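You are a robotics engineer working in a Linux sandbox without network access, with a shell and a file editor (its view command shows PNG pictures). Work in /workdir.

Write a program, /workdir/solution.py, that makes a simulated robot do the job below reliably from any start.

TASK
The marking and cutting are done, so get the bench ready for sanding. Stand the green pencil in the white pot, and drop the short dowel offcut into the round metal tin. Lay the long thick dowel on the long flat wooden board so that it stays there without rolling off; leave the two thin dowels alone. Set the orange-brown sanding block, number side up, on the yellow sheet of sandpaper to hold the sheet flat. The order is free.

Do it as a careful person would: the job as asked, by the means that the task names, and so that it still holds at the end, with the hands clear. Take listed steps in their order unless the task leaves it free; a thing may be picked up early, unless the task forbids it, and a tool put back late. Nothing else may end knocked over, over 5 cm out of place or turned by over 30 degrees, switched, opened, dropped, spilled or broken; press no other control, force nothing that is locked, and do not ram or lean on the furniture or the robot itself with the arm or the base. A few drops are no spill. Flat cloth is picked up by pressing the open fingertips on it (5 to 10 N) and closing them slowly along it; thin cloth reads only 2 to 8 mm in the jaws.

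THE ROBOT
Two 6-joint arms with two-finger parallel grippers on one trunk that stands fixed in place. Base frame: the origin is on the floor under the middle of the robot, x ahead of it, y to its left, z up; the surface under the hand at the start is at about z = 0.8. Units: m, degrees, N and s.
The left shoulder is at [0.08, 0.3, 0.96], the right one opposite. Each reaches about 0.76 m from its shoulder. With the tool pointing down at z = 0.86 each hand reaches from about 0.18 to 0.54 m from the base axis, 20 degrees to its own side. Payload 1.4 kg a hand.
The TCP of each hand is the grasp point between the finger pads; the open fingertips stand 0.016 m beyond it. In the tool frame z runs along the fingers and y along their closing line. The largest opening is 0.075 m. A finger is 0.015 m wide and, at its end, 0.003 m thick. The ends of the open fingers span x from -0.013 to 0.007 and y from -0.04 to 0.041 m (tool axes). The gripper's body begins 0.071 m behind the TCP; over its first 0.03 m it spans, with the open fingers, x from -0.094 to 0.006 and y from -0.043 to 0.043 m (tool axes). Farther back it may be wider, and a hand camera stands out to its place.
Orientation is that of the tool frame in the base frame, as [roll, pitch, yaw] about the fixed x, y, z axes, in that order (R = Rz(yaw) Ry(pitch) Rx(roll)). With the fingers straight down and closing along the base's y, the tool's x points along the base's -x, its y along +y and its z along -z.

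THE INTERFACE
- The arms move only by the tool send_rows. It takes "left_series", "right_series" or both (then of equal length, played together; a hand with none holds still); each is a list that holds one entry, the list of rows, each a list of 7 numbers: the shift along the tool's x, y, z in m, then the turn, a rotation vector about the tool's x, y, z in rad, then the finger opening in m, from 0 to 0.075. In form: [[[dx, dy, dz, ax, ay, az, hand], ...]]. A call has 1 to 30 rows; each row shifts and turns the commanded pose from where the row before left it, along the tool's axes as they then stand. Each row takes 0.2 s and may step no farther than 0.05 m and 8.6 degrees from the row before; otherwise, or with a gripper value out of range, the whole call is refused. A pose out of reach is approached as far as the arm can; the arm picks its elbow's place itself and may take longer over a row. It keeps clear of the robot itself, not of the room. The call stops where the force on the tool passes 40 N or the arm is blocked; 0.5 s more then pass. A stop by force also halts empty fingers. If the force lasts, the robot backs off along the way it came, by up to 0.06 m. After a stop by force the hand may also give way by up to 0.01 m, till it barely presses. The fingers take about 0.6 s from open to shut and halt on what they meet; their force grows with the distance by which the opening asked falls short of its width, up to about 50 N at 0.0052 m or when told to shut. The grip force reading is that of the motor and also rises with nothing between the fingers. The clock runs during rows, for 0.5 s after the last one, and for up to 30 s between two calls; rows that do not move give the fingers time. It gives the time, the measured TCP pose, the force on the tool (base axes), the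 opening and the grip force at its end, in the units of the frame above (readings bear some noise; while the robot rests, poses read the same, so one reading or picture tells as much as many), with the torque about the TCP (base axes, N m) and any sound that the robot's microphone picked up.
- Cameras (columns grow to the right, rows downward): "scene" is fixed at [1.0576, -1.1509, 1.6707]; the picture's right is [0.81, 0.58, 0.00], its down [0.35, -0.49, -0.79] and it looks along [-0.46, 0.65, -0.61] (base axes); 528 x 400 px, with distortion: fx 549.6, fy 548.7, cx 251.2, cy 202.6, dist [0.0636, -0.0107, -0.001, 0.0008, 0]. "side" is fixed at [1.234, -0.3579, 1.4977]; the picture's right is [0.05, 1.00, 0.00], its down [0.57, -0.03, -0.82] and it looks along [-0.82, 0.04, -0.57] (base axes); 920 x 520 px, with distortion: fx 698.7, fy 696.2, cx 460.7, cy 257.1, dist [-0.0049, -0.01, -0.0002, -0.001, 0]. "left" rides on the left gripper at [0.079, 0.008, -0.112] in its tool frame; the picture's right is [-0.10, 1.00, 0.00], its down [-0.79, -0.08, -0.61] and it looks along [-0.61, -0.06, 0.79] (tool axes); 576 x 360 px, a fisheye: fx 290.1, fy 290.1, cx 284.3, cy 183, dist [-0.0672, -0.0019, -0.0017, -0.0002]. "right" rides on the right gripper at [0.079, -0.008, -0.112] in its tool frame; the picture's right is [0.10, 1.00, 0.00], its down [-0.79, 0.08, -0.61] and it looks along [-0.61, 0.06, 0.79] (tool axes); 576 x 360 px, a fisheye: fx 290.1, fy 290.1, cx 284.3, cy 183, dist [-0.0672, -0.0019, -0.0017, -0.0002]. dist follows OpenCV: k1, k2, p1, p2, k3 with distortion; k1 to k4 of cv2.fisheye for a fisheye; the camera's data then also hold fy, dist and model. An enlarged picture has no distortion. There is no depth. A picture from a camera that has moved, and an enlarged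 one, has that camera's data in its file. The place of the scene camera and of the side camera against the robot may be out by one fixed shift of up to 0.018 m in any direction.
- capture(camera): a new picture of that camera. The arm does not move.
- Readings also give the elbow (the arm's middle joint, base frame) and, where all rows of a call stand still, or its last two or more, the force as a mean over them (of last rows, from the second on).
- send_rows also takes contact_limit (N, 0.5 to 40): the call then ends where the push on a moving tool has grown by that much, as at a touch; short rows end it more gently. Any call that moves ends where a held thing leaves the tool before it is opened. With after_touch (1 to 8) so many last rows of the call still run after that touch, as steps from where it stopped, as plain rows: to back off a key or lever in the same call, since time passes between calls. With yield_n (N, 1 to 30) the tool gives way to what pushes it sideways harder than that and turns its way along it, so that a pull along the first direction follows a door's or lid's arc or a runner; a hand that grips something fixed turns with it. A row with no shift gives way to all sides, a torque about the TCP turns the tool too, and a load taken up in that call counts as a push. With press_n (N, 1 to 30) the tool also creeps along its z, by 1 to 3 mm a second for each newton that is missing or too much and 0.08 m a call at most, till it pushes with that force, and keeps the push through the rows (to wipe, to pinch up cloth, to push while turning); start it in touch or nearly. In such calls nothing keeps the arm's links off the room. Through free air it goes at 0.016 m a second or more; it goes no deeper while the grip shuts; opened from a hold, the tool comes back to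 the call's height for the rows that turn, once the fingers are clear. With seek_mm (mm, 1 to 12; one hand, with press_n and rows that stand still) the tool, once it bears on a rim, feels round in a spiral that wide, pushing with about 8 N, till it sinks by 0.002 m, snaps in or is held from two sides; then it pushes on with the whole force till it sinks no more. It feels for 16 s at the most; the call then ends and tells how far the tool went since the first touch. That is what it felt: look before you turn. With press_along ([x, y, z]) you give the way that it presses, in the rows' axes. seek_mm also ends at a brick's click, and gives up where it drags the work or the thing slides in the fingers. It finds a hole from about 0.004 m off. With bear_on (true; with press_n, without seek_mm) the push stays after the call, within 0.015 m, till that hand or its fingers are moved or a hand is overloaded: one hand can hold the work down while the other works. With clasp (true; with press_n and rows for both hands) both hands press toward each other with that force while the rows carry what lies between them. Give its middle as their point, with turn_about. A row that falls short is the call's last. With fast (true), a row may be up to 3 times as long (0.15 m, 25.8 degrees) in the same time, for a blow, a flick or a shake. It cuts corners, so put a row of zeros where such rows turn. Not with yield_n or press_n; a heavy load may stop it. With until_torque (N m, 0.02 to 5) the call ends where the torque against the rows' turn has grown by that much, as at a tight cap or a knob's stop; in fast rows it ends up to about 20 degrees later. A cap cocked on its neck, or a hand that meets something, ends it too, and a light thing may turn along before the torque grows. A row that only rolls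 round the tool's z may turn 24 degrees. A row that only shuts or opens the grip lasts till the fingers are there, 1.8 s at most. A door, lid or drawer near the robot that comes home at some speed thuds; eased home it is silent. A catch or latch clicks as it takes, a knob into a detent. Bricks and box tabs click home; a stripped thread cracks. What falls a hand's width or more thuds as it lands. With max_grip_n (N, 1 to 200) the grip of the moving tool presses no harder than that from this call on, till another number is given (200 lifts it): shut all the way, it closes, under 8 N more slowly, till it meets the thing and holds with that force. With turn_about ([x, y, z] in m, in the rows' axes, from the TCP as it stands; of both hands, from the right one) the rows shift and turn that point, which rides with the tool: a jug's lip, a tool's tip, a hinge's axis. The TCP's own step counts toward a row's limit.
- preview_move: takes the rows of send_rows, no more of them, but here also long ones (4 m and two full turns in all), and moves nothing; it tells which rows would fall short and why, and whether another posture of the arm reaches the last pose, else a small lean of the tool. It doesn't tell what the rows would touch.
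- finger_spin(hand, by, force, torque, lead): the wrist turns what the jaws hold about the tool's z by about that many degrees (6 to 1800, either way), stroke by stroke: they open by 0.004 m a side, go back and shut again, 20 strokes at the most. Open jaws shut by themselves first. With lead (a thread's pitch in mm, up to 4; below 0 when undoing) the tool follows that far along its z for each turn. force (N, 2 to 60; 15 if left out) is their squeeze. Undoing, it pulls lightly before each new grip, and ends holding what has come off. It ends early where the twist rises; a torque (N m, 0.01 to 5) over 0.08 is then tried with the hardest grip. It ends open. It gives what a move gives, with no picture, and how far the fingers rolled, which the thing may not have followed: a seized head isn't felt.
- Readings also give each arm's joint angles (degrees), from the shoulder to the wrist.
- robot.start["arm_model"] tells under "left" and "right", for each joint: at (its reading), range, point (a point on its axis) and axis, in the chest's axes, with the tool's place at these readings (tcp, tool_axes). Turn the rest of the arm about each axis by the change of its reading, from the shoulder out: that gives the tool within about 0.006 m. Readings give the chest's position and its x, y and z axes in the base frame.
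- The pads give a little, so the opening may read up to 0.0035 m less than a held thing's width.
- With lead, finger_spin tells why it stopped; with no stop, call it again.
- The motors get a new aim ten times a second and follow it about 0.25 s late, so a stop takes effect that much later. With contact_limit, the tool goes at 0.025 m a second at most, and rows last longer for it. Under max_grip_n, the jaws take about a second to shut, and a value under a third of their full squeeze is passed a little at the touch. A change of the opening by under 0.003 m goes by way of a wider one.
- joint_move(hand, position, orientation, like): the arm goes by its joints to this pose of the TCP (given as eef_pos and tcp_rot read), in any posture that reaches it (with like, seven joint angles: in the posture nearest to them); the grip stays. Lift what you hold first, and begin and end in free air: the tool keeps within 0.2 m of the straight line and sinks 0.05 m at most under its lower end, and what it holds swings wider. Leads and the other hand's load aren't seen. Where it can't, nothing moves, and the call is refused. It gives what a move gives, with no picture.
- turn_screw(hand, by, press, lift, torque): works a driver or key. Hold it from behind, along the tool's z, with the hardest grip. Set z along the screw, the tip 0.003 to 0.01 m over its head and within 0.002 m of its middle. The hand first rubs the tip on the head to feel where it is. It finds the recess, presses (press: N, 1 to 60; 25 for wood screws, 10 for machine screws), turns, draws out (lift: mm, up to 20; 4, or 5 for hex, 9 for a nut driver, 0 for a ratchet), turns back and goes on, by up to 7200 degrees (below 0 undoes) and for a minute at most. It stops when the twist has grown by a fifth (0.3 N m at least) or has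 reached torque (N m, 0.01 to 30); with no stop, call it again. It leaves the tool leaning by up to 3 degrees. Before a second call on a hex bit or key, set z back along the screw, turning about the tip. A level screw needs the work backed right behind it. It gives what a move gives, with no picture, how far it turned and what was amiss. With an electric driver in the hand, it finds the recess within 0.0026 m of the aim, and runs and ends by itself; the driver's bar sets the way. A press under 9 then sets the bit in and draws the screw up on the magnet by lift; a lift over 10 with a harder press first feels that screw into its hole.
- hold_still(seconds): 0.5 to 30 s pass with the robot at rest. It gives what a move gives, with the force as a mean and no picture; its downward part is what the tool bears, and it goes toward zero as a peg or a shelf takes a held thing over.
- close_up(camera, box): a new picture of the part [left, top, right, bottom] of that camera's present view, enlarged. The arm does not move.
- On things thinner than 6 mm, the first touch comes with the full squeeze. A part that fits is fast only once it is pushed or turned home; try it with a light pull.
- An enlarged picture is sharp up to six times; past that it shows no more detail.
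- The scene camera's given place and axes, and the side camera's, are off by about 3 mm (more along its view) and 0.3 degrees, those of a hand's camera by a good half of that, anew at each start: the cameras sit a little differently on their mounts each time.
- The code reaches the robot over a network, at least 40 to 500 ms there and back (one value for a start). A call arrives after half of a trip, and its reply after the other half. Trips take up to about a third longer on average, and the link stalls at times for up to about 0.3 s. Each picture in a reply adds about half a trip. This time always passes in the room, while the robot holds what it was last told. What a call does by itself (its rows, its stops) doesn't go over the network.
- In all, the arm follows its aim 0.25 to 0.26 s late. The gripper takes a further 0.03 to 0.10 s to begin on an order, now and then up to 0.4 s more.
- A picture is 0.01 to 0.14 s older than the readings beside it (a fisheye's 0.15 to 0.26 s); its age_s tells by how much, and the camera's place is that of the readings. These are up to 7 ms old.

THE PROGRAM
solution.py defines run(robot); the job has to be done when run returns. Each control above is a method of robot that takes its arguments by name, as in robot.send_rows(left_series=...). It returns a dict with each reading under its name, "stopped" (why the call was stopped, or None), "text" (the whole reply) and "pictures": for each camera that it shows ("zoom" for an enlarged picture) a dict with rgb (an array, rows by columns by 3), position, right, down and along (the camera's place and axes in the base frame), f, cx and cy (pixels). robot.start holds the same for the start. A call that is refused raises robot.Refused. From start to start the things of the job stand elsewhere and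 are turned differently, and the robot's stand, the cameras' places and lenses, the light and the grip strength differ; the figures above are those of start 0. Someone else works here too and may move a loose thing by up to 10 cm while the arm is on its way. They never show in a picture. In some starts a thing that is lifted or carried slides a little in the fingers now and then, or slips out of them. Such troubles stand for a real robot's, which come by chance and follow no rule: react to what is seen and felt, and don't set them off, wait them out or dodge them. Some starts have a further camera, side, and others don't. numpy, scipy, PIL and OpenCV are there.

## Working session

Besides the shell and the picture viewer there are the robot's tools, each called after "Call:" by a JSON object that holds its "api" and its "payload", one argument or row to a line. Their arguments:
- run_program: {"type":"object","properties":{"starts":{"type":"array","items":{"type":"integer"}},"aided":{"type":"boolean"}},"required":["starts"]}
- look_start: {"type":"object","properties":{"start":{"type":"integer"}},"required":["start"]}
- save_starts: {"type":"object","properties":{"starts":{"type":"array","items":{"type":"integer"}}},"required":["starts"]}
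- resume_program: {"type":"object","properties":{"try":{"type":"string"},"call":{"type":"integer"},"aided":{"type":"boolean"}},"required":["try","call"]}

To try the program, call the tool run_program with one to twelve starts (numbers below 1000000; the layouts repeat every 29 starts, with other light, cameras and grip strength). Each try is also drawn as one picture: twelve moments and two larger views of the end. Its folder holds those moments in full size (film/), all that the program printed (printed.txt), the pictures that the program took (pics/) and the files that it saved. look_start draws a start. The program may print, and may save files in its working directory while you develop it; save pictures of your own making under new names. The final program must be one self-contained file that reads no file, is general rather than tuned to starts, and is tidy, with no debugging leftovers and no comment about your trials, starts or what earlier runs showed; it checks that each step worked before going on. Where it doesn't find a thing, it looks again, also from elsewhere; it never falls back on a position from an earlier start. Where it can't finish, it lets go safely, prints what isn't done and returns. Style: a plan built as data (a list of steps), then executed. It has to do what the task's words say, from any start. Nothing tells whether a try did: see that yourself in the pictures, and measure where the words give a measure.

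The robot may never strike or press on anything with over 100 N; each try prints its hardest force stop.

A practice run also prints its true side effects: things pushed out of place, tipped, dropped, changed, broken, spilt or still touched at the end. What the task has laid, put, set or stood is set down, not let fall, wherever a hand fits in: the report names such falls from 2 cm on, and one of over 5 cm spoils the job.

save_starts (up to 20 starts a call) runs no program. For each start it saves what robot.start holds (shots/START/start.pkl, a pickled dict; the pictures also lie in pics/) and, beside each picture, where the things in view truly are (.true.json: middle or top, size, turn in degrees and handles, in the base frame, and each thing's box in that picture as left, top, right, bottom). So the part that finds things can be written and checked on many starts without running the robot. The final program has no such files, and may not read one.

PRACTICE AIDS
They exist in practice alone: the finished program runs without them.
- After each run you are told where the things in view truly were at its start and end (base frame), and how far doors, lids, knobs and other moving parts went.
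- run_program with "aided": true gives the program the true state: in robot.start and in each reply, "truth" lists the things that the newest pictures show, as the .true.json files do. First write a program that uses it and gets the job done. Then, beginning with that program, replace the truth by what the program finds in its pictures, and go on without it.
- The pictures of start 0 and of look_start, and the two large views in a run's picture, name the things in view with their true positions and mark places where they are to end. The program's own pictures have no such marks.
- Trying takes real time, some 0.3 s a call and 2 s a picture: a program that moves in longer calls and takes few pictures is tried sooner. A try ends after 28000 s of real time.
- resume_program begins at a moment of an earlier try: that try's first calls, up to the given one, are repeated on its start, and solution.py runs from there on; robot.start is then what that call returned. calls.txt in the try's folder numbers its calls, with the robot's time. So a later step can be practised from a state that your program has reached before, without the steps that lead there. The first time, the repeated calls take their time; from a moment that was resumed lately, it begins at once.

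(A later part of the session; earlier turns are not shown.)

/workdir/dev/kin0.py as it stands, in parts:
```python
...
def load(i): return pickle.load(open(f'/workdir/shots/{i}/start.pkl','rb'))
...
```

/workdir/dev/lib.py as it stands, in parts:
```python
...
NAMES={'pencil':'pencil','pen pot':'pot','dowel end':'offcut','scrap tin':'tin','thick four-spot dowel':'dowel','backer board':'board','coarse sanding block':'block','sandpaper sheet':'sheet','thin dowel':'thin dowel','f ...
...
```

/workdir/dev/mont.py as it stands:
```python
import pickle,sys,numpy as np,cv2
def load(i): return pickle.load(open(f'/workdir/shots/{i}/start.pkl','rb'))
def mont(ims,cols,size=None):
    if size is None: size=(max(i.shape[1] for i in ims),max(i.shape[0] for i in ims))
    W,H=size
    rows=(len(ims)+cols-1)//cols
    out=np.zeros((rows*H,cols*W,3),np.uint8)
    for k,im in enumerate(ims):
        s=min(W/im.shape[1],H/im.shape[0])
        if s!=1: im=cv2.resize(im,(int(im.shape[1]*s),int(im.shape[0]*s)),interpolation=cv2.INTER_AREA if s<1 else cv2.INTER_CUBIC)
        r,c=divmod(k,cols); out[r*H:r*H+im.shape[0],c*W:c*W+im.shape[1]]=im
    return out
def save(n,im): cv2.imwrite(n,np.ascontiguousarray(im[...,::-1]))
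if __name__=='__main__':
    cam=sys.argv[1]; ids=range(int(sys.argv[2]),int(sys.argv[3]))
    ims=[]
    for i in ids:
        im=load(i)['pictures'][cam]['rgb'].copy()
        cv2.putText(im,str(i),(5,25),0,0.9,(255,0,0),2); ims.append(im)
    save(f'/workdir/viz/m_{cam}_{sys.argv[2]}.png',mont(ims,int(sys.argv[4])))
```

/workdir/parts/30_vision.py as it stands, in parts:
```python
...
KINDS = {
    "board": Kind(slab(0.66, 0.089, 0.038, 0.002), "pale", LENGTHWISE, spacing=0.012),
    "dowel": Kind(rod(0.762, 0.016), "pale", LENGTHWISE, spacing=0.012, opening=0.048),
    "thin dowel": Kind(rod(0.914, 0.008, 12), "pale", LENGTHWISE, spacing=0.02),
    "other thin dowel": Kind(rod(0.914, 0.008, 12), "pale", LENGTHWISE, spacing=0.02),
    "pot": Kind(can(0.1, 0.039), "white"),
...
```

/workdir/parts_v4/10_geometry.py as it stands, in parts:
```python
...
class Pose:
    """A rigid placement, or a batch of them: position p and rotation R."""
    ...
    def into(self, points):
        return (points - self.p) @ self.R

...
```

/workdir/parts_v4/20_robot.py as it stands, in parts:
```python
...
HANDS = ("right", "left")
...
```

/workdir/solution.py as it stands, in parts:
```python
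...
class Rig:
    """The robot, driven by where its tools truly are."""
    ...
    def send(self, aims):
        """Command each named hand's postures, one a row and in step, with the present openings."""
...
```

```bash
cd /workdir/dev; export OPENBLAS_NUM_THREADS=1; cat > t_lag.py <<'E'
from lib import *
import os
tot=0
for d in sorted(sum((glob.glob('/workdir/runs/'+p+'*') for p in sys.argv[1:]),[])):
    if not os.path.exists(d+'/log.pkl'): continue
    A=pickle.load(open(d+'/log.pkl','rb')); L=[e for e in A if e[0]!='look']; rec=[]; last=None
    for n,e in enumerate(L):
        r=e[2]
        if 'right_eef_pos' in r: prev,last=last,r
        for h in HANDS:
            if last[h+'_grasp_force']<20: continue
            T=Pose(last[h+'_eef_pos'],Rotation.from_euler('xyz',last[h+'_tcp_rot'],degrees=True).as_matrix())
            for t in r.get('truth',[]):
                nm=NAMES.get(t['name'])
                if nm in('dowel','offcut','block','pencil') and abs(KINDS[nm].width-last[h+'_width']-.001)<.004 and np.linalg.norm(T.p-t['centre'])<.1:
                    rec.append((n,e[0],h,nm,T.into(np.array(t['centre'])),np.array(last[h+'_joint angles'])-prev[h+'_joint angles'],np.array(last[h+'_joint angles']),len(e[1].get(h+'_series',[[]])[0]),last['t']-prev['t']))
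    for i,x in enumerate(rec):
        if x[1]!='send_rows' or x[7]<5: continue
        nxt=[y for y in rec[i+1:i+4] if y[3]==x[3] and y[0]>x[0]+1]
        if not nxt: continue
        dv=(x[4]-nxt[0][4])*1e3; tot+=1
        if np.linalg.norm(dv)>6: print(os.path.basename(d)[-12:],x[0],x[2][0],x[3],'dev',dv,'dq',x[5],'q',x[6],'rows',x[7],'dt %.1f'%x[8])
print(tot)
E
python t_lag.py 016 018 019
```

```text
016_start204 130 r pencil dev [4.2 1.1 5.4] dq [ 0.  -1.8  0.  -4.1  6.  -0.1  0. ] q [  2.9  50.6   0.   62.7  69.5  88.9 -86.2] rows 5 dt 1.6
016_start204 132 r pencil dev [ 6.2 -2.6 -1.1] dq [-14.2 -11.5   0.  -10.6 -32.9 -12.6  41.1] q [-11.3  39.1   0.   52.1  36.6  76.3 -45.1] rows 30 dt 7.4
016_start205 125 l block dev [  4.3 -11.3  -2.1] dq [-1.1 -2.8  0.  -0.6  5.   0.  -0.9] q [  7.6  63.9   0.   44.   41.6  48.6 -51. ] rows 5 dt 1.8
016_start205 158 r pencil dev [-9.2 -3.9  2.7] dq [ 0.  -1.7  0.  -3.6  5.9  0.   0. ] q [-10.5  50.2   0.   63.4  65.4  88.9  79.3] rows 5 dt 1.9
016_start207 123 r pencil dev [-3.5 -3.   4.2] dq [ 0.  -2.6  0.  -3.1  6.4  0.   0.1] q [-14.8  36.7   0.   86.4  56.7  89.6  78.3] rows 5 dt 1.5
016_start208 121 l block dev [ -5.7 -13.4  -2. ] dq [-1.1 -4.1  0.   0.   5.3  0.  -1.1] q [ 17.5  40.    0.   88.8  15.   53.  -41.6] rows 5 dt 1.9
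016_start210 98 r block dev [-19.7  -0.    5.8] dq [ 0.  -0.4  0.   0.4  0.1  0.1  0. ] q [36.7 57.3  0.  53.9 53.7 96.1 25.2] rows 5 dt 2.1
016_start210 152 r pencil dev [-6.7 -4.3 -2. ] dq [-0.1 -1.9  0.  -3.7  6.1 -0.1  0. ] q [ -3.3  43.9   0.   74.6  61.   90.3 -76.4] rows 5 dt 1.8
016_start211 107 l block dev [ -3.  -10.9  -5.1] dq [-1.3 -2.5  0.  -1.4  6.2 -0.1 -1.7] q [  7.9  52.3   0.   66.1  40.   44.9 -59.2] rows 5 dt 1.8
016_start211 149 r pencil dev [-8.3  2.8  3.6] dq [-22.3  -2.    0.  -16.1 -29.9 -19.3  53.3] q [-17.2  36.9   0.   67.5  26.7  73.5 -45.6] rows 30 dt 7.7
016_start212 91 r block dev [ 4.2 -6.4  1.5] dq [ 0.1 -3.2  0.   0.   4.5  0.   0. ] q [ 42.5  57.2   0.   51.5  40.1 100.4  12.1] rows 5 dt 1.5
016_start212 122 r pencil dev [-11.4   1.3  -5.1] dq [-0.1 -3.1  0.  -3.4  6.8  0.   0. ] q [ -7.3  26.3   0.  102.2  48.7  92.5  93.8] rows 5 dt 1.6
016_start212 124 r pencil dev [ -1.2 -10.9  -1.9] dq [-12.8  -8.2   0.  -10.4 -31.3  27.1 -51.5] q [-20.1  18.1   0.   91.8  17.4 119.6  42.3] rows 30 dt 7.4
016_start213 106 r block dev [-3.8 -5.2  4.3] dq [ 0.8 -2.5  0.  -0.6  4.5  0.2  0.6] q [ 37.3  57.6   0.   53.7  42.4 121.2  48.7] rows 5 dt 1.8
016_start213 139 r pencil dev [-8.1 -5.1 -1.5] dq [ 0.1 -0.4  0.  -6.4  7.2  0.   0.1] q [-22.   57.4   0.   49.2  71.8  90.2  78.1] rows 5 dt 1.8
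016_start214 70 r offcut dev [-8.8 -0.8 -3.7] dq [-0.1 -1.5  0.  -4.3  6.   0.   0. ] q [ -11.7   53.8    0.    54.9   70.    88.5 -103.9] rows 5 dt 1.7
016_start214 164 r pencil dev [ 8.9 -0.4  5.7] dq [-0.3 -3.3  0.  -0.2  4.  -0.1  0. ] q [-27.4  46.4   0.   72.3  33.1  74.  -25.2] rows 5 dt 1.7
018_start205 112 l block dev [  4.4 -10.3  -2.6] dq [-1.1 -2.4  0.  -1.2  6.   0.  -1. ] q [  7.5  66.3   0.   39.7  45.4  48.2 -52.7] rows 5 dt 1.8
018_start205 150 r pencil dev [-10.5  -6.5  -0.3] dq [  0.    0.2   0.  -21.   16.8   0.    0. ] q [-10.3  49.9   0.   42.6  82.5  89.   79.8] rows 6 dt 2.8
018_start208 102 l block dev [ -4.  -15.9  -5.3] dq [-1.2 -3.8  0.   0.2  5.6 -0.3 -1. ] q [ 17.5  40.    0.   89.   15.3  53.  -41.4] rows 5 dt 1.9
018_start208 148 r pencil dev [ 2.  -1.1  6.4] dq [  0.    3.9   0.  -13.8   3.9   0.   -0.1] q [ -8.2  66.8   0.   26.5  83.   90.3 -83.9] rows 5 dt 3.0
018_start212 68 r offcut dev [-27.8  -4.5  -9.4] dq [-0.1 -3.5  0.  -0.4  4.5  0.   0. ] q [-20.7  56.1   0.   53.6  32.9  85.4 -13.1] rows 5 dt 1.5
018_start212 70 r offcut dev [31.7 12.6  9.4] dq [  0.    4.5   0.  -28.3  22.7   0.1   0. ] q [-20.7  60.6   0.   25.3  55.6  85.5 -13.1] rows 6 dt 2.3
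018_start212 104 r block dev [ 4.7 -5.9  1.4] dq [ 0.1 -2.2  0.  -1.4  5.1  0.   0. ] q [41.8 65.6  0.  35.1 48.5 99.6 11.3] rows 5 dt 1.6
018_start212 141 r pencil dev [-7.3 -7.7 -3.6] dq [  0.   -2.8   0.  -15.1  18.2   0.    0. ] q [ 18.2  36.2   0.   66.9  74.7  92.2 -60.6] rows 6 dt 2.2
018_start212 142 r pencil dev [-8.6 -1.4  3.4] dq [-21.6  -8.2   0.   13.4 -55.8  28.7  32.5] q [ -3.4  28.    0.   80.3  18.9 120.9 -28.1] rows 30 dt 6.7
018_start214 73 r offcut dev [-9.4  0.4 -3.2] dq [ -0.1   4.6   0.  -24.9  10.9  -0.1   0. ] q [ -11.5   59.2    0.    29.9   80.9   88.6 -103.7] rows 7 dt 2.6
018_start214 144 r pencil dev [9.2 2.3 7.7] dq [  0.1  -1.6   0.  -16.9  18.6   0.    0.1] q [-27.   44.8   0.   54.7  52.7  74.1 -25.2] rows 6 dt 2.3
019_start215 108 r block dev [-13.3   3.  -19. ] dq [-0.1  0.   0.  -0.5  0.7 -0.2  0.3] q [33.8 63.5  0.  50.2 29.2 90.1  7.9] rows 5 dt 1.9
019_start215 221 r pencil dev [6.7 4.9 7.8] dq [  0.   -6.1   0.  -12.5  18.8   0.    0. ] q [ -7.2  12.8   0.  101.7  68.4  87.8 -88.9] rows 6 dt 2.6
019_start215 222 r pencil dev [ 5.9  3.7 -0.1] dq [ -2.3   4.3   0.   -0.9 -55.7  35.6  54.3] q [ -9.5  17.1   0.  100.8  12.7 123.4 -34.6] rows 30 dt 6.7
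019_start216 109 r block dev [ 4.1 -6.4  2.8] dq [ 0.2 -4.5  0.   3.   2.8  0.   0. ] q [39.2 62.5  0.  46.  31.3 94.8  8.7] rows 5 dt 2.0
019_start216 148 r pencil dev [  9.3   6.  -10. ] dq [  0.1   8.9   0.  -23.8  26.9   0.1   0.2] q [-11.4  65.6   0.   26.7  82.5  86.7  -8.3] rows 6 dt 3.3
019_start216 149 r pencil dev [10.5  0.3 -3.2] dq [-17.  -13.    0.    2.9  -1.2 -29.4  52.6] q [-28.4  52.6   0.   29.6  81.3  57.3  44.3] rows 30 dt 7.1
019_start217 71 r offcut dev [ 4.8 -3.7  7.7] dq [ 0.3 -1.4  0.  -4.1  6.1  0.   0.3] q [-15.5  53.9   0.   54.6  66.9 101.3  58. ] rows 5 dt 1.5
019_start217 73 r offcut dev [-23.6  20.2 -20.3] dq [  0.1   6.8   0.  -26.7  15.3   0.    0. ] q [-15.4  60.7   0.   27.9  82.2 101.3  58. ] rows 6 dt 2.2
019_start217 74 r offcut dev [ 16.1 -15.2  17.2] dq [ 17.6 -11.1   0.   20.3 -12.9  13.9   5.6] q [  2.2  49.6   0.   48.2  69.3 115.2  63.6] rows 10 dt 2.7
019_start217 102 l block dev [-3.3 -4.  -3.6] dq [-0.1 -5.1  0.   0.9  4.7  0.  -0.1] q [29.8 34.3  0.  96.4 10.8 90.  -2.2] rows 5 dt 1.6
019_start217 139 r pencil dev [11.5  0.8 12.1] dq [ -0.1  -1.3   0.  -17.1  17.6   0.    0.1] q [-19.   43.    0.   57.2  82.5  89.1  75.9] rows 6 dt 2.1
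019_start218 35 r dowel dev [ 6.   0.7 -2.2] dq [ 0.  -3.   0.  -3.6  7.8 -0.1 -0.1] q [  8.4  18.6   0.  113.   48.   90.6 -82.6] rows 5 dt 1.8
019_start218 113 r block dev [-6.7 -6.2  1.3] dq [ 0.3 -1.1  0.  -4.   6.5  0.   0.2] q [ 41.6  64.4   0.   36.6  59.1 113.4  50. ] rows 5 dt 1.8
019_start218 151 r pencil dev [-12.9  -6.1  -1.9] dq [  0.2  -3.5   0.  -14.3  17.5   0.    0.1] q [-21.7  37.2   0.   65.2  75.6  91.1  68.4] rows 6 dt 2.8
019_start219 112 r block dev [-0.2 -4.3  4.8] dq [ 0.3 -0.9  0.  -4.7  6.4 -0.1  0.5] q [ 47.5  62.    0.   40.5  57.9 111.9  55.2] rows 5 dt 1.6
019_start219 151 r pencil dev [-2.6 -8.3  0.6] dq [  0.1   1.3   0.  -22.7  15.3  -0.1   0. ] q [-25.8  51.9   0.   39.2  82.7  89.7  85.6] rows 7 dt 2.4
019_start220 150 r pencil dev [ 6.4 -4.2  4.7] dq [  0.2   3.3   0.  -11.   21.9  -0.1   0.1] q [-22.7  67.3   0.   27.9  73.1  76.5 -23.9] rows 13 dt 3.8
019_start221 70 r offcut dev [-31.4   6.7  -6.6] dq [ 0.3 -5.7  0.   5.2  2.1  0.1  0.1] q [-21.3  66.6   0.   40.2  23.  105.2  15.6] rows 5 dt 1.9
019_start221 72 r offcut dev [45.3 -2.1  8.6] dq [  0.    2.4   0.  -12.3  22.    0.1   0. ] q [-21.3  69.    0.   27.9  45.  105.3  15.6] rows 6 dt 3.0
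019_start221 73 r offcut dev [-20.4   4.3 -11.2] dq [ 21.  -15.7   0.   13.1   7.   -6.6   0.8] q [-0.3 53.3  0.  41.  52.  98.7 16.4] rows 26 dt 6.3
019_start221 103 r block dev [23.1  8.4  1.7] dq [ 0.1  0.4  0.  -0.8  0.2  0.2  0.4] q [ 27.5  74.8   0.   27.8  31.4  62.2 -32.3] rows 5 dt 2.1
019_start221 105 r block dev [-10.7  -1.7 -18.3] dq [-0.7 -5.1  0.   4.7  2.4 -0.1 -0.3] q [ 26.7  69.    0.   32.9  33.7  62.1 -32.5] rows 5 dt 1.9
019_start221 140 r pencil dev [-26.5 -11.3   8.2] dq [ -0.2  -2.9   0.  -15.9  18.7   0.   -0.1] q [  7.3  37.8   0.   63.4  74.2  91.5 -94.6] rows 6 dt 3.0
019_start221 141 r pencil dev [-25.4   1.3  11. ] dq [-17.4  -2.5   0.    5.1 -46.   21.2  48.2] q [-10.1  35.3   0.   68.5  28.2 112.7 -46.4] rows 30 dt 7.1
019_start222 73 r offcut dev [10.  -3.3  8.4] dq [ 0.4 -2.9  0.  -1.3  4.7  0.   0.5] q [-17.3  63.1   0.   41.7  49.2 109.1  31.4] rows 5 dt 1.6
019_start222 75 r offcut dev [-49.1  15.5 -26.9] dq [  0.    6.6   0.  -16.6  25.3   0.    0.1] q [-17.3  69.7   0.   25.1  74.5 109.1  31.5] rows 6 dt 2.4
019_start222 76 r offcut dev [ 36.7 -15.8  22.4] dq [ 21.6 -20.8   0.   24.2 -15.8  -2.4   1.6] q [  4.3  48.9   0.   49.3  58.7 106.7  33.1] rows 17 dt 4.2
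019_start222 108 r block dev [-1.   2.9  6.3] dq [-0.6 -5.2  0.   4.6  1.2 -0.1 -0.4] q [ 21.2  64.9   0.   45.5  31.5  65.6 -22.2] rows 5 dt 1.6
019_start222 147 r pencil dev [20.6  9.7 18.9] dq [-0.3 -2.5  0.  -2.3  5.3 -0.1 -0.4] q [-13.6  59.    0.   48.4  53.7  70.1 -36.8] rows 5 dt 1.7
019_start222 149 r pencil dev [ -3.5  -1.4 -14. ] dq [  0.1  11.6   0.  -24.3  30.   -0.2   0.2] q [-13.5  70.6   0.   24.1  83.7  69.9 -36.6] rows 6 dt 2.3
019_start222 150 r pencil dev [ 8.9  0.3 -3. ] dq [-14.5 -12.6   0.   18.9 -79.5  24.3  24.2] q [-28.   58.    0.   43.    4.2  94.2 -12.4] rows 30 dt 7.1
019_start223 145 r pencil dev [-8.3 -5.4  3.3] dq [  0.1  -1.7   0.  -17.8  19.3   0.    0.1] q [  1.4  44.6   0.   52.5  82.   89.3 -76.1] rows 6 dt 2.9
019_start223 146 r pencil dev [-8.4  2.   4.1] dq [-17.3  -1.8   0.    6.1 -57.6  26.4  44.9] q [-15.9  42.8   0.   58.6  24.4 115.7 -31.2] rows 30 dt 7.1
019_start224 141 r pencil dev [-2.6 -5.1  4.2] dq [ -0.1  -2.7   0.  -13.9  16.9   0.    0. ] q [-25.7  40.6   0.   61.   77.6  90.4  66.9] rows 6 dt 2.9
019_start225 136 r pencil dev [-6.4 -1.4 -0.5] dq [  0.1  -3.6   0.  -14.3  18.2   0.    0.1] q [-4.7 33.9  0.  71.  75.5 88.4 83.1] rows 6 dt 2.9
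019_start226 104 l block dev [-0.5 -4.  -4.7] dq [ 0.2 -6.3  0.   0.3  6.9  0.1  0. ] q [ 23.8  17.2   0.  122.5  -0.1  93.7   5.7] rows 5 dt 1.7
019_start226 138 r pencil dev [-13.6  -0.1   1.4] dq [ 0.1 -2.5  0.  -3.6  6.6  0.   0.1] q [-13.9  37.    0.   86.3  59.7  90.1  71. ] rows 5 dt 1.6
019_start226 153 r pencil dev [ 1.2  1.1 -9.7] dq [-0.1  0.   0.   0.1  0.   0.  -0.1] q [  8.6  36.7   0.   94.9  50.9  89.8 -85.4] rows 5 dt 1.9
019_start226 157 r pencil dev [4.8 4.5 1.1] dq [  0.1  -4.8   0.  -12.8  17.8  -0.1   0. ] q [  8.6  28.7   0.   79.6  74.6  89.6 -85.4] rows 6 dt 2.3
019_start226 158 r pencil dev [ 5.4  3.6 -3.1] dq [-13.7   4.5   0.   -7.9 -45.   25.5  40.8] q [ -5.1  33.2   0.   71.7  29.6 115.1 -44.6] rows 30 dt 6.7
615
```

```bash
cd /workdir/dev; export OPENBLAS_NUM_THREADS=1; python - <<'E'
from lib import *
L=[e for e in pickle.load(open('/workdir/runs/019_start222/log.pkl','rb')) if e[0]!='look']
rows=[L[k][1] for k in (75,76)]
src=f'''
import numpy as np, time
ROWS={rows!r}
def off(r): return [t['centre'] for t in r.get('truth',[]) if t['name']=='dowel end']
def run(robot):
    for k in ROWS:
        r=robot.send_rows(**k); print('move',r['t'],r['right_eef_pos'],r['right_joint angles'],off(r),r['right_force'])
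        if k is ROWS[0]: continue
        for i in range(10):
            r=robot.capture(camera='right'); p=r['pictures']['right']; print('  cap',p['age_s'],np.round(p['position'],4),off(r))
        r=robot.hold_still(seconds=0.5); print('still',r['t'],r['right_eef_pos'],r['right_joint angles'],off(r))
'''
open('/workdir/solution.py','w').write(src)
for k in (75,76):
    a=np.array(L[k][1]['right_series'][0]); print(np.c_[a[:,:3]*1e3,np.degrees(a[:,3:6])]); print(L[k][2]['text'][:900])
E
```

```text
[[10.8 -4.3  5.6  1.4  2.3 -0.9]
 [ 8.1 -7.2 -5.5  1.8  3.  -1.2]
 [ 8.6 -7.6 -5.7  1.7  2.9 -1.2]
 [ 9.  -7.9 -5.9  1.7  2.9 -1.1]
 [ 4.7 -4.  -2.8  0.8  1.4 -0.6]
 [ 0.   0.   0.   0.   0.   0. ]]
t: 139.5
left_eef_pos: [0.315, 0.3007, 1.0608]
left_tcp_rot: [179.7, 15.1, -179.9]
left_force: [0.4, -0.7, 0.3]
left_ft_torque: [0.01, 0.0, -0.02]
left_width: 0.0749
left_grasp_force: 0.0
left_joint angles: [0.0, -5.2, 0.0, 90.1, 80.0, 90.3, 0.1]
left_elbow: [0.056, 0.3, 1.2229]
right_eef_pos: [0.5509, -0.4872, 0.8492]
right_tcp_rot: [-169.2, 19.1, 131.2]
right_force: [-9.6, 2.2, 0.6]
right_ft_torque: [-0.01, -0.05, 0.04]
right_width: 0.0297
right_grasp_force: 59.9
right_joint angles: [-17.3, 69.7, 0.0, 25.1, 74.5, 109.1, 31.5]
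right_elbow: [0.3159, -0.3801, 1.052]
right joints allow a turn about the tool's z of: [80.0, -10.0]
chest position: [0.0001, 0.0, 0.96]
chest axes: [[1.0, 0.0, -0.0001], [0.0, 1.0, 0.0], [0.0001, 0.0, 1.0]]
[[ -1.2   2.   -6.   -0.4  -0.5  -0.1]
 [  0.3   6.3 -11.1  -0.9  -0.7  -0.5]
 [  5.3  10.6  -9.7  -0.9  -0.2  -1.2]
 [  6.7  14.  -13.2  -1.1  -0.4  -1.5]
 [  6.2  13.9 -13.4  -1.1  -0.6  -1.5]
 [  6.4  13.9 -13.4  -1.1  -0.5  -1.5]
 [  6.5  13.8 -13.3  -1.2  -0.5  -1.5]
 [  6.6  13.8 -13.3  -1.2  -0.5  -1.5]
 [  6.8  13.8 -13.2  -1.2  -0.5  -1.5]
 [  6.9  13.7 -13.1  -1.2  -0.5  -1.5]
 [  7.   13.7 -13.1  -1.2  -0.5  -1.5]
 [  7.1  13.7 -13.   -1.2  -0.4  -1.5]
 [  3.9  12.2  -3.4  -1.3  -1.   -0.8]
 [  1.2   4.   13.7  -1.   -1.5   0.5]
 [  2.4   1.3   8.4  -0.6  -0.9   0.3]
 [  1.1   0.2   2.8  -0.2  -0.3   0.1]
 [  0.    0.    0.    0.    0.    0. ]]
t: 143.7
left_eef_pos: [0.315, 0.3007, 1.0608]
left_tcp_rot: [179.7, 15.1, -179.9]
left_force: [0.7, 0.0, 0.3]
left_ft_torque: [0.02, 0.0, 0.01]
left_width: 0.0749
left_grasp_force: 0.0
left_joint angles: [0.0, -5.2, 0.0, 90.2, 80.0, 90.3, 0.1]
left_elbow: [0.056, 0.3, 1.2229]
right_eef_pos: [0.5906, -0.2852, 0.9227]
right_tcp_rot: [-179.5, 28.2, 147.9]
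right_force: [-13.8, -1.8, -3.6]
right_ft_torque: [0.02, -0.07, 0.05]
right_width: 0.0297
right_grasp_force: 60.0
right_joint angles: [4.3, 48.9, 0.0, 49.3, 58.7, 106.7, 33.1]
right_elbow: [0.278, -0.284, 1.1342]
right joints allow a turn about the tool's z of: [80.0, -150.0]
chest position: [-0.0, 0.0, 0.96]
chest axes: [[1.0, 0.0, 0.0], [0.0, 1.0, 0.0], [0.0, 0.0, 1.0]]
```

Call:
{"api": "resume_program", "payload": {
  "try": "019_start222",
  "call": 74,
  "aided": true
}}

```text
start 222: the program ran to its end; ended at 147 s after 13 calls; force stops 0; side effects: dowel end is still touched; picture: runs/020_start222/film.png
truly, at the start (base frame, m): pencil middle [0.559, -0.421, 0.804], turned -150.0 degrees; pen pot middle [0.593, -0.705, 0.85], turned 149.0 degrees; dowel end middle [0.605, -0.514, 0.815], turned -144.0 degrees; scrap tin middle [0.594, -0.287, 0.835], turned 98.0 degrees; thick four-spot dowel middle [0.45, -0.38, 0.816], turned 90.0 degrees; backer board top top [0.331, -0.382, 0.838], turned 93.0 degrees; coarse sanding block middle [0.633, 0.005, 0.816], turned 56.0 degrees; sandpaper sheet middle [0.57, -0.16, 0.8], its own corners [[0.649, -0.204, 0.8], [0.629, -0.091, 0.8], [0.491, -0.115, 0.8], [0.511, -0.229, 0.8]], 100% lying open; tape measure middle [0.34, 0.27, 0.833], turned 110.0 degrees; sander switch middle [0.451, 0.457, 0.887], slid to 0.0 (shut 0.0, open 0.016); palm sander middle [0.415, 0.474, 0.867], turned 164.0 degrees; battery pack middle [0.339, 0.518, 0.885], turned 162.0 degrees; backer board middle [0.331, -0.382, 0.819], turned 93.0 degrees; fine sanding block middle [0.7, 0.28, 0.816], turned 82.0 degrees; cordless drill middle [0.399, -0.908, 0.936], turned -62.0 degrees; battery pack middle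 [0.398, -0.906, 0.823], turned -62.0 degrees
truly, at the end (base frame, m): pencil middle [0.559, -0.421, 0.804], turned -150.0 degrees; pen pot middle [0.593, -0.705, 0.85], turned 149.0 degrees; dowel end middle [0.59, -0.287, 0.925], turned -124.0 degrees; scrap tin middle [0.594, -0.287, 0.835], turned 98.0 degrees; thick four-spot dowel middle [0.332, -0.382, 0.854], turned 94.0 degrees; backer board top top [0.331, -0.382, 0.838], turned 93.0 degrees; coarse sanding block middle [0.633, 0.005, 0.816], turned 56.0 degrees; sandpaper sheet middle [0.57, -0.16, 0.8], its own corners [[0.649, -0.204, 0.8], [0.629, -0.091, 0.8], [0.491, -0.115, 0.8], [0.511, -0.229, 0.8]], 100% lying open; thin dowel middle [0.747, -0.29, 0.808], turned 90.0 degrees; tape measure middle [0.34, 0.27, 0.833], turned 110.0 degrees; thin dowel middle [0.786, -0.32, 0.808], turned 90.0 degrees; sander switch middle [0.451, 0.457, 0.887], slid to 0.0 (shut 0.0, open 0.016); battery pack middle [0.339, 0.518, 0.885], turned 162.0 degrees; palm sander middle [0.415, 0.474, 0.867], turned 164.0 degrees; backer board middle [0.331, -0.382, 0.819], turned 93.0 degrees
truly, parts that move: sander switch slides from 0 (shut) to 16 (open) mm: 0 at the start, 0 to 0 on the way, 0 at the end; drill direction switch slides from -6 (shut) to 6 (open) mm: 6 at the start, 6 to 6 on the way, 6 at the end
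move 139.2 [0.5519, -0.4873, 0.8453] [-17.3, 70.0, 0.0, 25.4, 73.9, 109.2, 31.6] [[0.559, -0.498, 0.858]] [9.4, -3.4, 0.8]
move 143.3 [0.5903, -0.2853, 0.9244] [4.2, 48.7, 0.0, 49.2, 58.8, 106.6, 32.9] [[0.563, -0.29, 0.89]] [-13.8, -1.7, -3.5]
  cap 0.206 [ 0.482  -0.2257  0.9839] [[0.564, -0.29, 0.892]]
  cap 0.216 [ 0.4817 -0.2258  0.9844] [[0.57, -0.289, 0.898]]
  cap 0.192 [ 0.4816 -0.2257  0.9844] [[0.575, -0.289, 0.905]]
  cap 0.201 [ 0.4815 -0.2257  0.9843] [[0.58, -0.288, 0.911]]
  cap 0.221 [ 0.4815 -0.2257  0.9843] [[0.585, -0.288, 0.919]]
  cap 0.207 [ 0.4824 -0.2255  0.9857] [[0.589, -0.288, 0.925]]
  cap 0.193 [ 0.4826 -0.2255  0.986 ] [[0.59, -0.287, 0.925]]
  cap 0.212 [ 0.4826 -0.2255  0.986 ] [[0.59, -0.287, 0.925]]
  cap 0.198 [ 0.4826 -0.2255  0.986 ] [[0.59, -0.287, 0.925]]
  cap 0.217 [ 0.4826 -0.2255  0.986 ] [[0.59, -0.287, 0.925]]
still 146.6 [0.5896, -0.2853, 0.9244] [4.3, 49.0, 0.0, 48.7, 59.5, 106.6, 32.9] [[0.59, -0.287, 0.925]]
```

```bash
cd /workdir/dev; cat > exp_lag.py <<'E'

def run(robot):
    np.set_printoptions(precision=0, suppress=True, linewidth=200)
    robot.start.update(robot.hold_still(seconds=2))
    rig = Rig(robot); h='right'; rig.openings[h]=0.0; last={}
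    sr=robot.send_rows
    class R:
        Refused=robot.Refused
        def send_rows(s,**k): last.update(sr(**k)); return last
    rig.robot=R()
    def dev(r):
        T=Pose(last['right_eef_pos'],Rotation.from_euler('xyz',last['right_tcp_rot'],degrees=True).as_matrix())
        c=[t['centre'] for t in r.get('truth',[]) if t['name']=='dowel end']
        return T.into(np.array(c[0]))*1e3 if c else None
    def go(q,rows):
        rig.send({h:np.vstack([np.linspace(rig.aims[h],q,rows+1)[1:],q])})
    q0=np.radians([0,10,-15,50,0,0]); go(q0,25); robot.hold_still(seconds=2)
    for j,amp in ((3,25),(2,-25),(1,-25),(4,25)):
        for rows in (12,6,4):
            for s in (1,0):
                q=q0.copy(); q[j]+=np.radians(amp*s); go(q,rows)
                o=[dev(last)]+[dev(robot.capture(camera=h)) for _ in range(1)]
                F=np.array(last['right_force']); last.update(robot.hold_still(seconds=2)); e=dev(last)
                print(j,amp*(2*s-1),rows,*[x-e for x in o],'F',F,'rest',e)
E
cat ../parts/*.py exp_lag.py > ../solution.py
```

```text
(no output)
```

Call:
{"api": "resume_program", "payload": {
  "try": "019_start222",
  "call": 77,
  "aided": true
}}

```text
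start 222: the program ran to its end; ended at 284 s after 75 calls; force stops 0; side effects: dowel end is still touched; picture: runs/021_start222/film.png
truly, at the start (base frame, m): pencil middle [0.559, -0.421, 0.804], turned -150.0 degrees; pen pot middle [0.593, -0.705, 0.85], turned 149.0 degrees; dowel end middle [0.605, -0.514, 0.815], turned -144.0 degrees; scrap tin middle [0.594, -0.287, 0.835], turned 98.0 degrees; thick four-spot dowel middle [0.45, -0.38, 0.816], turned 90.0 degrees; backer board top top [0.331, -0.382, 0.838], turned 93.0 degrees; coarse sanding block middle [0.633, 0.005, 0.816], turned 56.0 degrees; sandpaper sheet middle [0.57, -0.16, 0.8], its own corners [[0.649, -0.204, 0.8], [0.629, -0.091, 0.8], [0.491, -0.115, 0.8], [0.511, -0.229, 0.8]], 100% lying open; tape measure middle [0.34, 0.27, 0.833], turned 110.0 degrees; sander switch middle [0.451, 0.457, 0.887], slid to 0.0 (shut 0.0, open 0.016); palm sander middle [0.415, 0.474, 0.867], turned 164.0 degrees; battery pack middle [0.339, 0.518, 0.885], turned 162.0 degrees; backer board middle [0.331, -0.382, 0.819], turned 93.0 degrees; fine sanding block middle [0.7, 0.28, 0.816], turned 82.0 degrees; cordless drill middle [0.399, -0.908, 0.936], turned -62.0 degrees; battery pack middle [0.398, -0.906, 0.823], turned -62.0 degrees
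truly, at the end (base frame, m): pencil middle [0.559, -0.421, 0.804], turned -150.0 degrees; pen pot middle [0.593, -0.705, 0.85], turned 149.0 degrees; dowel end middle [0.508, -0.297, 1.107], turned -92.0 degrees; scrap tin middle [0.594, -0.287, 0.835], turned 98.0 degrees; thick four-spot dowel middle [0.332, -0.382, 0.854], turned 94.0 degrees; backer board top top [0.331, -0.382, 0.838], turned 93.0 degrees; coarse sanding block middle [0.633, 0.005, 0.816], turned 56.0 degrees; sandpaper sheet middle [0.57, -0.16, 0.8], its own corners [[0.649, -0.204, 0.8], [0.629, -0.091, 0.8], [0.491, -0.115, 0.8], [0.511, -0.229, 0.8]], 100% lying open; tape measure middle [0.34, 0.27, 0.833], turned 110.0 degrees; sander switch middle [0.451, 0.457, 0.887], slid to 0.0 (shut 0.0, open 0.016); battery pack middle [0.339, 0.518, 0.885], turned 162.0 degrees; palm sander middle [0.415, 0.474, 0.867], turned 164.0 degrees; backer board middle [0.331, -0.382, 0.819], turned 93.0 degrees; thin dowel middle [0.747, -0.29, 0.808], turned 90.0 degrees; thin dowel middle [0.786, -0.32, 0.808], turned 90.0 degrees
truly, parts that move: sander switch slides from 0 (shut) to 16 (open) mm: 0 at the start, 0 to 0 on the way, 0 at the end
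3 25 12 [ 0.  0. -0.] [ 0.  0. -0.] F [3. 0. 2.] rest [-3.  0.  0.]
3 -25 12 [-0.  1.  0.] [-0.  1.  0.] F [5. 0. 3.] rest [-7.  1. -5.]
3 25 6 [-0. -0. -1.] [-0. -0. -1.] F [3. 0. 2.] rest [-3.  0.  1.]
3 -25 6 [-0. -0. -0.] [-0. -0. -0.] F [ 0. -0. -0.] rest [-7.  0. -4.]
3 25 4 [-0.  0. -0.] [-0.  0. -0.] F [-1.  0. -1.] rest [-3.  0.  1.]
3 -25 4 [-0. -0. -0.] [-0. -0. -0.] F [-5.  0. -5.] rest [-6.  1. -5.]
2 -25 12 [-1.  0.  0.] [0. 0. 0.] F [5. 1. 7.] rest [-14.   0.  -9.]
2 25 12 [ 0. -0.  0.] [ 0. -0.  0.] F [3. 0. 2.] rest [-8.  0. -6.]
2 -25 6 [-0.  0. -0.] [-0.  0. -0.] F [-2. -0. -5.] rest [-14.   1. -10.]
2 25 6 [-0.  0. -0.] [-0.  0. -0.] F [-4.  0. -3.] rest [-8.  1. -5.]
2 -25 4 [-0. -0. -0.] [-0. -0. -0.] F [-3. -0. -5.] rest [-14.   1. -10.]
2 25 4 [0. 0. 0.] [0. 0. 0.] F [2. 1. 3.] rest [-7.  1. -6.]
1 -25 12 [-0.  0. -0.] [-0.  0. -0.] F [1. 1. 0.] rest [-14.   0. -10.]
1 25 12 [0. 0. 0.] [0. 0. 0.] F [-2. -0. -1.] rest [-7.  0. -6.]
1 -25 6 [-0.  0. -0.] [-0.  0. -0.] F [ 0. -0. -3.] rest [-14.   0. -10.]
1 25 6 [ 0. -0.  0.] [ 0. -0.  0.] F [-2.  0. -0.] rest [-7.  1. -6.]
1 -25 4 [-0. -0. -0.] [-0. -0. -0.] F [ 0.  0. -3.] rest [-14.   0. -10.]
1 25 4 [ 0. -0.  0.] [ 0. -0.  0.] F [-1. -0.  1.] rest [-7. -1. -6.]
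4 25 12 [0. 0. 0.] [0. 0. 0.] F [-0.  0. -1.] rest [-6.  5. -4.]
4 -25 12 [ 0. -0.  0.] [ 0. -0.  0.] F [2. 1. 2.] rest [-7. -0. -5.]
4 25 6 [-0. -1. -0.] [-0. -1. -0.] F [-1.  0. -1.] rest [-6.  4. -4.]
4 -25 6 [-0.  0. -0.] [-0.  0. -0.] F [-2.  0. -2.] rest [-7. -0. -6.]
4 25 4 [ 0. -1. -0.] [0. 0. 0.] F [1. 0. 1.] rest [-6.  5. -4.]
4 -25 4 [ 0.  0. -0.] [ 0.  0. -0.] F [-1. -0. -2.] rest [-8.  1. -5.]
```

```bash
cd /workdir; wc -l parts/*.py dev/debug.py; cat dev/build.sh; cat parts/10_geometry.py parts/20_robot.py
```

```text
  135 parts/10_geometry.py
   86 parts/20_robot.py
  273 parts/30_vision.py
  329 parts/40_world.py
  313 parts/50_planning.py
  157 parts/60_rig.py
  362 parts/70_job.py
   95 dev/debug.py
 1750 total
#!/bin/bash
cd /workdir; cat parts/*.py > solution.py
[ "$1" != final ] && cat dev/debug.py >> solution.py
python3 -c "import ast;ast.parse(open('/workdir/solution.py').read())"; wc -l solution.py
import copy
import itertools
from collections import namedtuple

import cv2
import numpy as np
from scipy.spatial import ConvexHull
from scipy.spatial.transform import Rotation

BENCH_Z = 0.8
UP = np.array([0.0, 0.0, 1.0])


# ---------------------------------------------------------------- geometry

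def unit(v):
    return v / (np.linalg.norm(v, axis=-1, keepdims=True) + 1e-12)


def turn(rotvec):
    return Rotation.from_rotvec(rotvec).as_matrix()


def rotvec(matrix):
    return Rotation.from_matrix(matrix).as_rotvec()


def heading(v):
    return np.degrees(np.arctan2(v[1], v[0]))


def toward(degrees):
    return np.array([np.cos(np.radians(degrees)), np.sin(np.radians(degrees)), 0.0])


class Pose:
    """A rigid placement, or a batch of them: position p and rotation R."""

    def __init__(self, p=(0, 0, 0), R=None):
        self.p = np.array(p, float)
        self.R = np.eye(3) if R is None else np.array(R, float)

    def __matmul__(self, other):
        return Pose((self.R @ other.p[..., None])[..., 0] + self.p, self.R @ other.R)

    def __getitem__(self, index):
        return Pose(self.p[index], self.R[index])

    def inverse(self):
        back = self.R.swapaxes(-1, -2)
        return Pose(-(back @ self.p[..., None])[..., 0], back)

    def out(self, points):
        return points @ self.R.swapaxes(-1, -2) + (self.p if self.p.ndim == 1 else self.p[:, None])

    def into(self, points):
        return (points - self.p) @ self.R

    def shifted(self, shift):
        return Pose(self.p + shift, self.R)

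    def nudged(self, delta):
        """Shifted by delta[:3] and turned about its own origin by delta[3:], in the outer axes."""
        return Pose(self.p + delta[..., :3], turn(delta[..., 3:]) @ self.R)

    def minus(self, other):
        """The nudge that takes the other pose to this one."""
        return np.r_[self.p - other.p, rotvec(self.R @ other.R.T)]


def flat_pose(x, y, z, yaw=0.0):
    return Pose((x, y, z), turn(UP * np.radians(yaw)))


class Solid:
    """A convex body: its face planes, and short pieces of its edges for outlines."""

    def __init__(self, corners, spacing=0.006):
        corners = np.array(corners, float)
        hull = ConvexHull(corners)
        self.corners = corners[hull.vertices]
        self.middle = self.corners.mean(0)
        self.radius = np.linalg.norm(self.corners - self.middle, axis=1).max()
        self.planes = np.unique(hull.equations.round(6), axis=0)
        normals, pieces = hull.equations[:, :3], []
        for face, (triangle, neighbours) in enumerate(zip(hull.simplices, hull.neighbors)):
            for k, other in enumerate(neighbours):
                if other > face and normals[face] @ normals[other] < 0.9999:
                    a, b = corners[np.delete(triangle, k)]
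                    n = int(np.ceil(np.linalg.norm(b - a) / spacing))
                    pieces += [(a + (b - a) * (i + 0.5) / n, (b - a) / n, normals[face], normals[other])
                               for i in range(n)]
        self.middles, self.spans, self.left, self.right = np.moveaxis(np.array(pieces), 1, 0)

    def gap(self, points):
        """A lower bound of each point's distance to the body, negative inside."""
        return (points @ self.planes[:, :3].T + self.planes[:, 3]).max(-1)

    def crossing(self, eye, points, margin):
        """Where the lines from the eye (0) through the points (1) enter the body; inf if they miss."""
        rays, entry = points - eye, np.full(len(points), np.inf)
        miss = np.linalg.norm(np.cross(unit(rays), self.middle - eye), axis=1)
        near = miss < self.radius + 2 * margin
        height = self.planes[:, :3] @ eye + self.planes[:, 3] - margin
        slope = self.planes[:, :3] @ rays[near].T
        at = -height[:, None] / np.where(abs(slope) < 1e-9, 1e-9, slope)
        enter = np.where(slope < 0, at, -np.inf).max(0)
        leave = np.where(slope >= 0, at, np.inf).min(0)
        entry[near] = np.where((enter < leave) & (leave > 0), enter, np.inf)
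        return entry


def box(low, high):
    return np.array(list(itertools.product(*zip(low, high))), float)


def slab(length, width, height, chamfer=0.0):
    half = np.array([length, width, height]) / 2
    return np.vstack([box(-h, h) for h in half - chamfer * (1 - np.eye(3))])


def lathe(profile, axis, sides=24):
    """Corners of a round body from (place along the axis, radius) pairs."""
    a = np.linspace(0, 2 * np.pi, sides, endpoint=False)
    rings = [np.c_[np.full(sides, s), r * np.cos(a), r * np.sin(a)] for s, r in profile]
    return np.roll(np.vstack(rings), axis, axis=1)


def rod(length, radius, sides=24):
    return lathe([(-length / 2, radius), (length / 2, radius)], 0, sides)


def can(height, radius, sides=24):
    return lathe([(-height / 2, radius), (height / 2, radius)], 2, sides)


# ---------------------------------------------------------------- the robot's build

HANDS = ("right", "left")
SHOULDER = {"left": np.array([0.06, 0.3, 0.96]), "right": np.array([0.06, -0.3, 0.96])}
# An arm's zero posture has the upper arm upright and the forearm and tool level; places are from the shoulder.
JOINT_POINTS = np.array([[0, 0, 0], [0.02, 0, 0], [0.02, 0, 0.264], [0.265, 0, 0.324],
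                         [0.339, 0, 0.324], [0.339, 0, 0.324]])
JOINT_AXES = np.eye(3)[[2, 1, 1, 1, 2, 0]]
JOINT_LOW = np.radians([-100, -60, -68, -88, -80, -118])
JOINT_HIGH = np.radians([100, 110, 85, 88, 80, 118])
TOOL_AT_ZERO = Pose((0.5053, 0, 0.28), [[0, 0, 1], [0, 1, 0], [-1, 0, 0]])
OPEN = 0.075
TIP = 0.016
CAMERA_PLACE = np.array([0.079, 0, -0.112])


def other_hand(hand):
    return HANDS[hand == HANDS[0]]


def link_poses(joints):
    """How each of the six links has moved from the zero posture."""
    moved, out = Pose(), []
    for k, (point, axis) in enumerate(zip(JOINT_POINTS, JOINT_AXES)):
        R = turn(joints[..., k, None] * axis)
        moved = moved @ Pose(point - R @ point, R)
        out.append(moved)
    return out


def joints_for(tool):
    """Joint angles for tool poses given from the shoulder; out of reach, the elbow comes out straight."""
    wrist = tool.p - tool.R @ (TOOL_AT_ZERO.R.T @ (TOOL_AT_ZERO.p - JOINT_POINTS[5]))
    swing = np.arctan2(wrist[..., 1], wrist[..., 0])
    R = turn(-swing[..., None] * UP) @ tool.R
    pitch = np.arctan2(-R[..., 2, 2], R[..., 0, 2])
    R = turn(-pitch[..., None] * JOINT_AXES[1]) @ R
    link = JOINT_POINTS[4, 0] - JOINT_POINTS[3, 0]
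    ahead = np.hypot(wrist[..., 0], wrist[..., 1]) - JOINT_POINTS[1, 0] - link * np.cos(pitch)
    above = wrist[..., 2] + link * np.sin(pitch)
    forearm = JOINT_POINTS[3] - JOINT_POINTS[2]
    a, b = JOINT_POINTS[2, 2], np.linalg.norm(forearm)
    bend = np.arccos(np.clip((ahead ** 2 + above ** 2 - a * a - b * b) / (2 * a * b), -1, 1))
    lean = np.arctan2(ahead, above) - np.arctan2(b * np.sin(bend), a + b * np.cos(bend))
    elbow = bend - np.arctan2(forearm[0], forearm[2])
    return np.stack([swing, lean, elbow, pitch - lean - elbow, np.arcsin(np.clip(R[..., 1, 2], -1, 1)),
                     np.arctan2(R[..., 2, 1], -R[..., 2, 0])], -1)


def joint_room(joints):
    """Degrees left to the nearest joint limit."""
    return np.degrees(np.minimum(joints - JOINT_LOW, JOINT_HIGH - joints).min(-1))


def tool_axes(yaw, tilt):
    """Fingers down, then leaning by tilt toward the heading yaw, with a level closing line."""
    angles = np.stack(np.broadcast_arrays(yaw, -np.asarray(tilt, float)), -1)
    return Rotation.from_euler("ZY", angles, degrees=True).as_matrix() @ np.diag([-1.0, 1.0, -1.0])


def bar(a, b, radius):
    a, b = np.array(a, float), np.array(b, float)
    along = Rotation.align_vectors([b - a], [[1, 0, 0]])[0].as_matrix()
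    return Pose((a + b) / 2, along).out(rod(np.linalg.norm(b - a), radius, 8))


def finger_part(sections, side):
    """Corners from (z, back edge, thickness) sections; the inner face is at y = 0."""
    return [(x, side * y, z) for z, back, thick in sections for x in (back, 0.007) for y in (0, thick)]


FINGER_SECTIONS = ([(TIP, -0.008, 0.003), (0.008, -0.013, 0.005), (-0.05, -0.045, 0.021)],
                   [(-0.05, -0.045, 0.021), (-0.066, -0.094, 0.023), (-0.08, -0.094, 0.023)])
FINGERS = [(side, Solid(finger_part(sections, side), 0.007)) for side in (-1, 1) for sections in FINGER_SECTIONS]
PALM = [Solid(box((-0.094, -0.044, -0.101), (0.006, 0.044, -0.071)), 0.015),
        Solid(bar((-0.044, 0, -0.1), (-0.044, 0, -0.2), 0.032), 0.02)]
CAMERA_PARTS = [Solid(Pose((0.086, 0, -0.121), turn([0, -0.66, 0])).out(slab(0.024, 0.042, 0.024)), 0.012),
                Solid(bar((-0.02, 0, -0.13), (0.08, 0, -0.122), 0.013), 0.015)]
ARM_LINKS = [(0, Solid(bar((0, 0, -0.07), (0, 0, 0.04), 0.05), 0.04)),
             (1, Solid(bar((0.02, 0, -0.03), (0.02, 0, 0.3), 0.05), 0.04)),
             (2, Solid(bar((0.0, 0, 0.3), (0.29, 0, 0.324), 0.05), 0.04)),
             (3, Solid(box((0.235, -0.036, 0.29), (0.372, 0.036, 0.422)), 0.03))]
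TRUNK = [Solid(box((-0.12, -0.43, 0.8), (0.15, 0.43, 0.895)), 1.0),
         Solid(bar((0, 0, 0.89), (0, 0, 1.8), 0.035), 1.0)]
```

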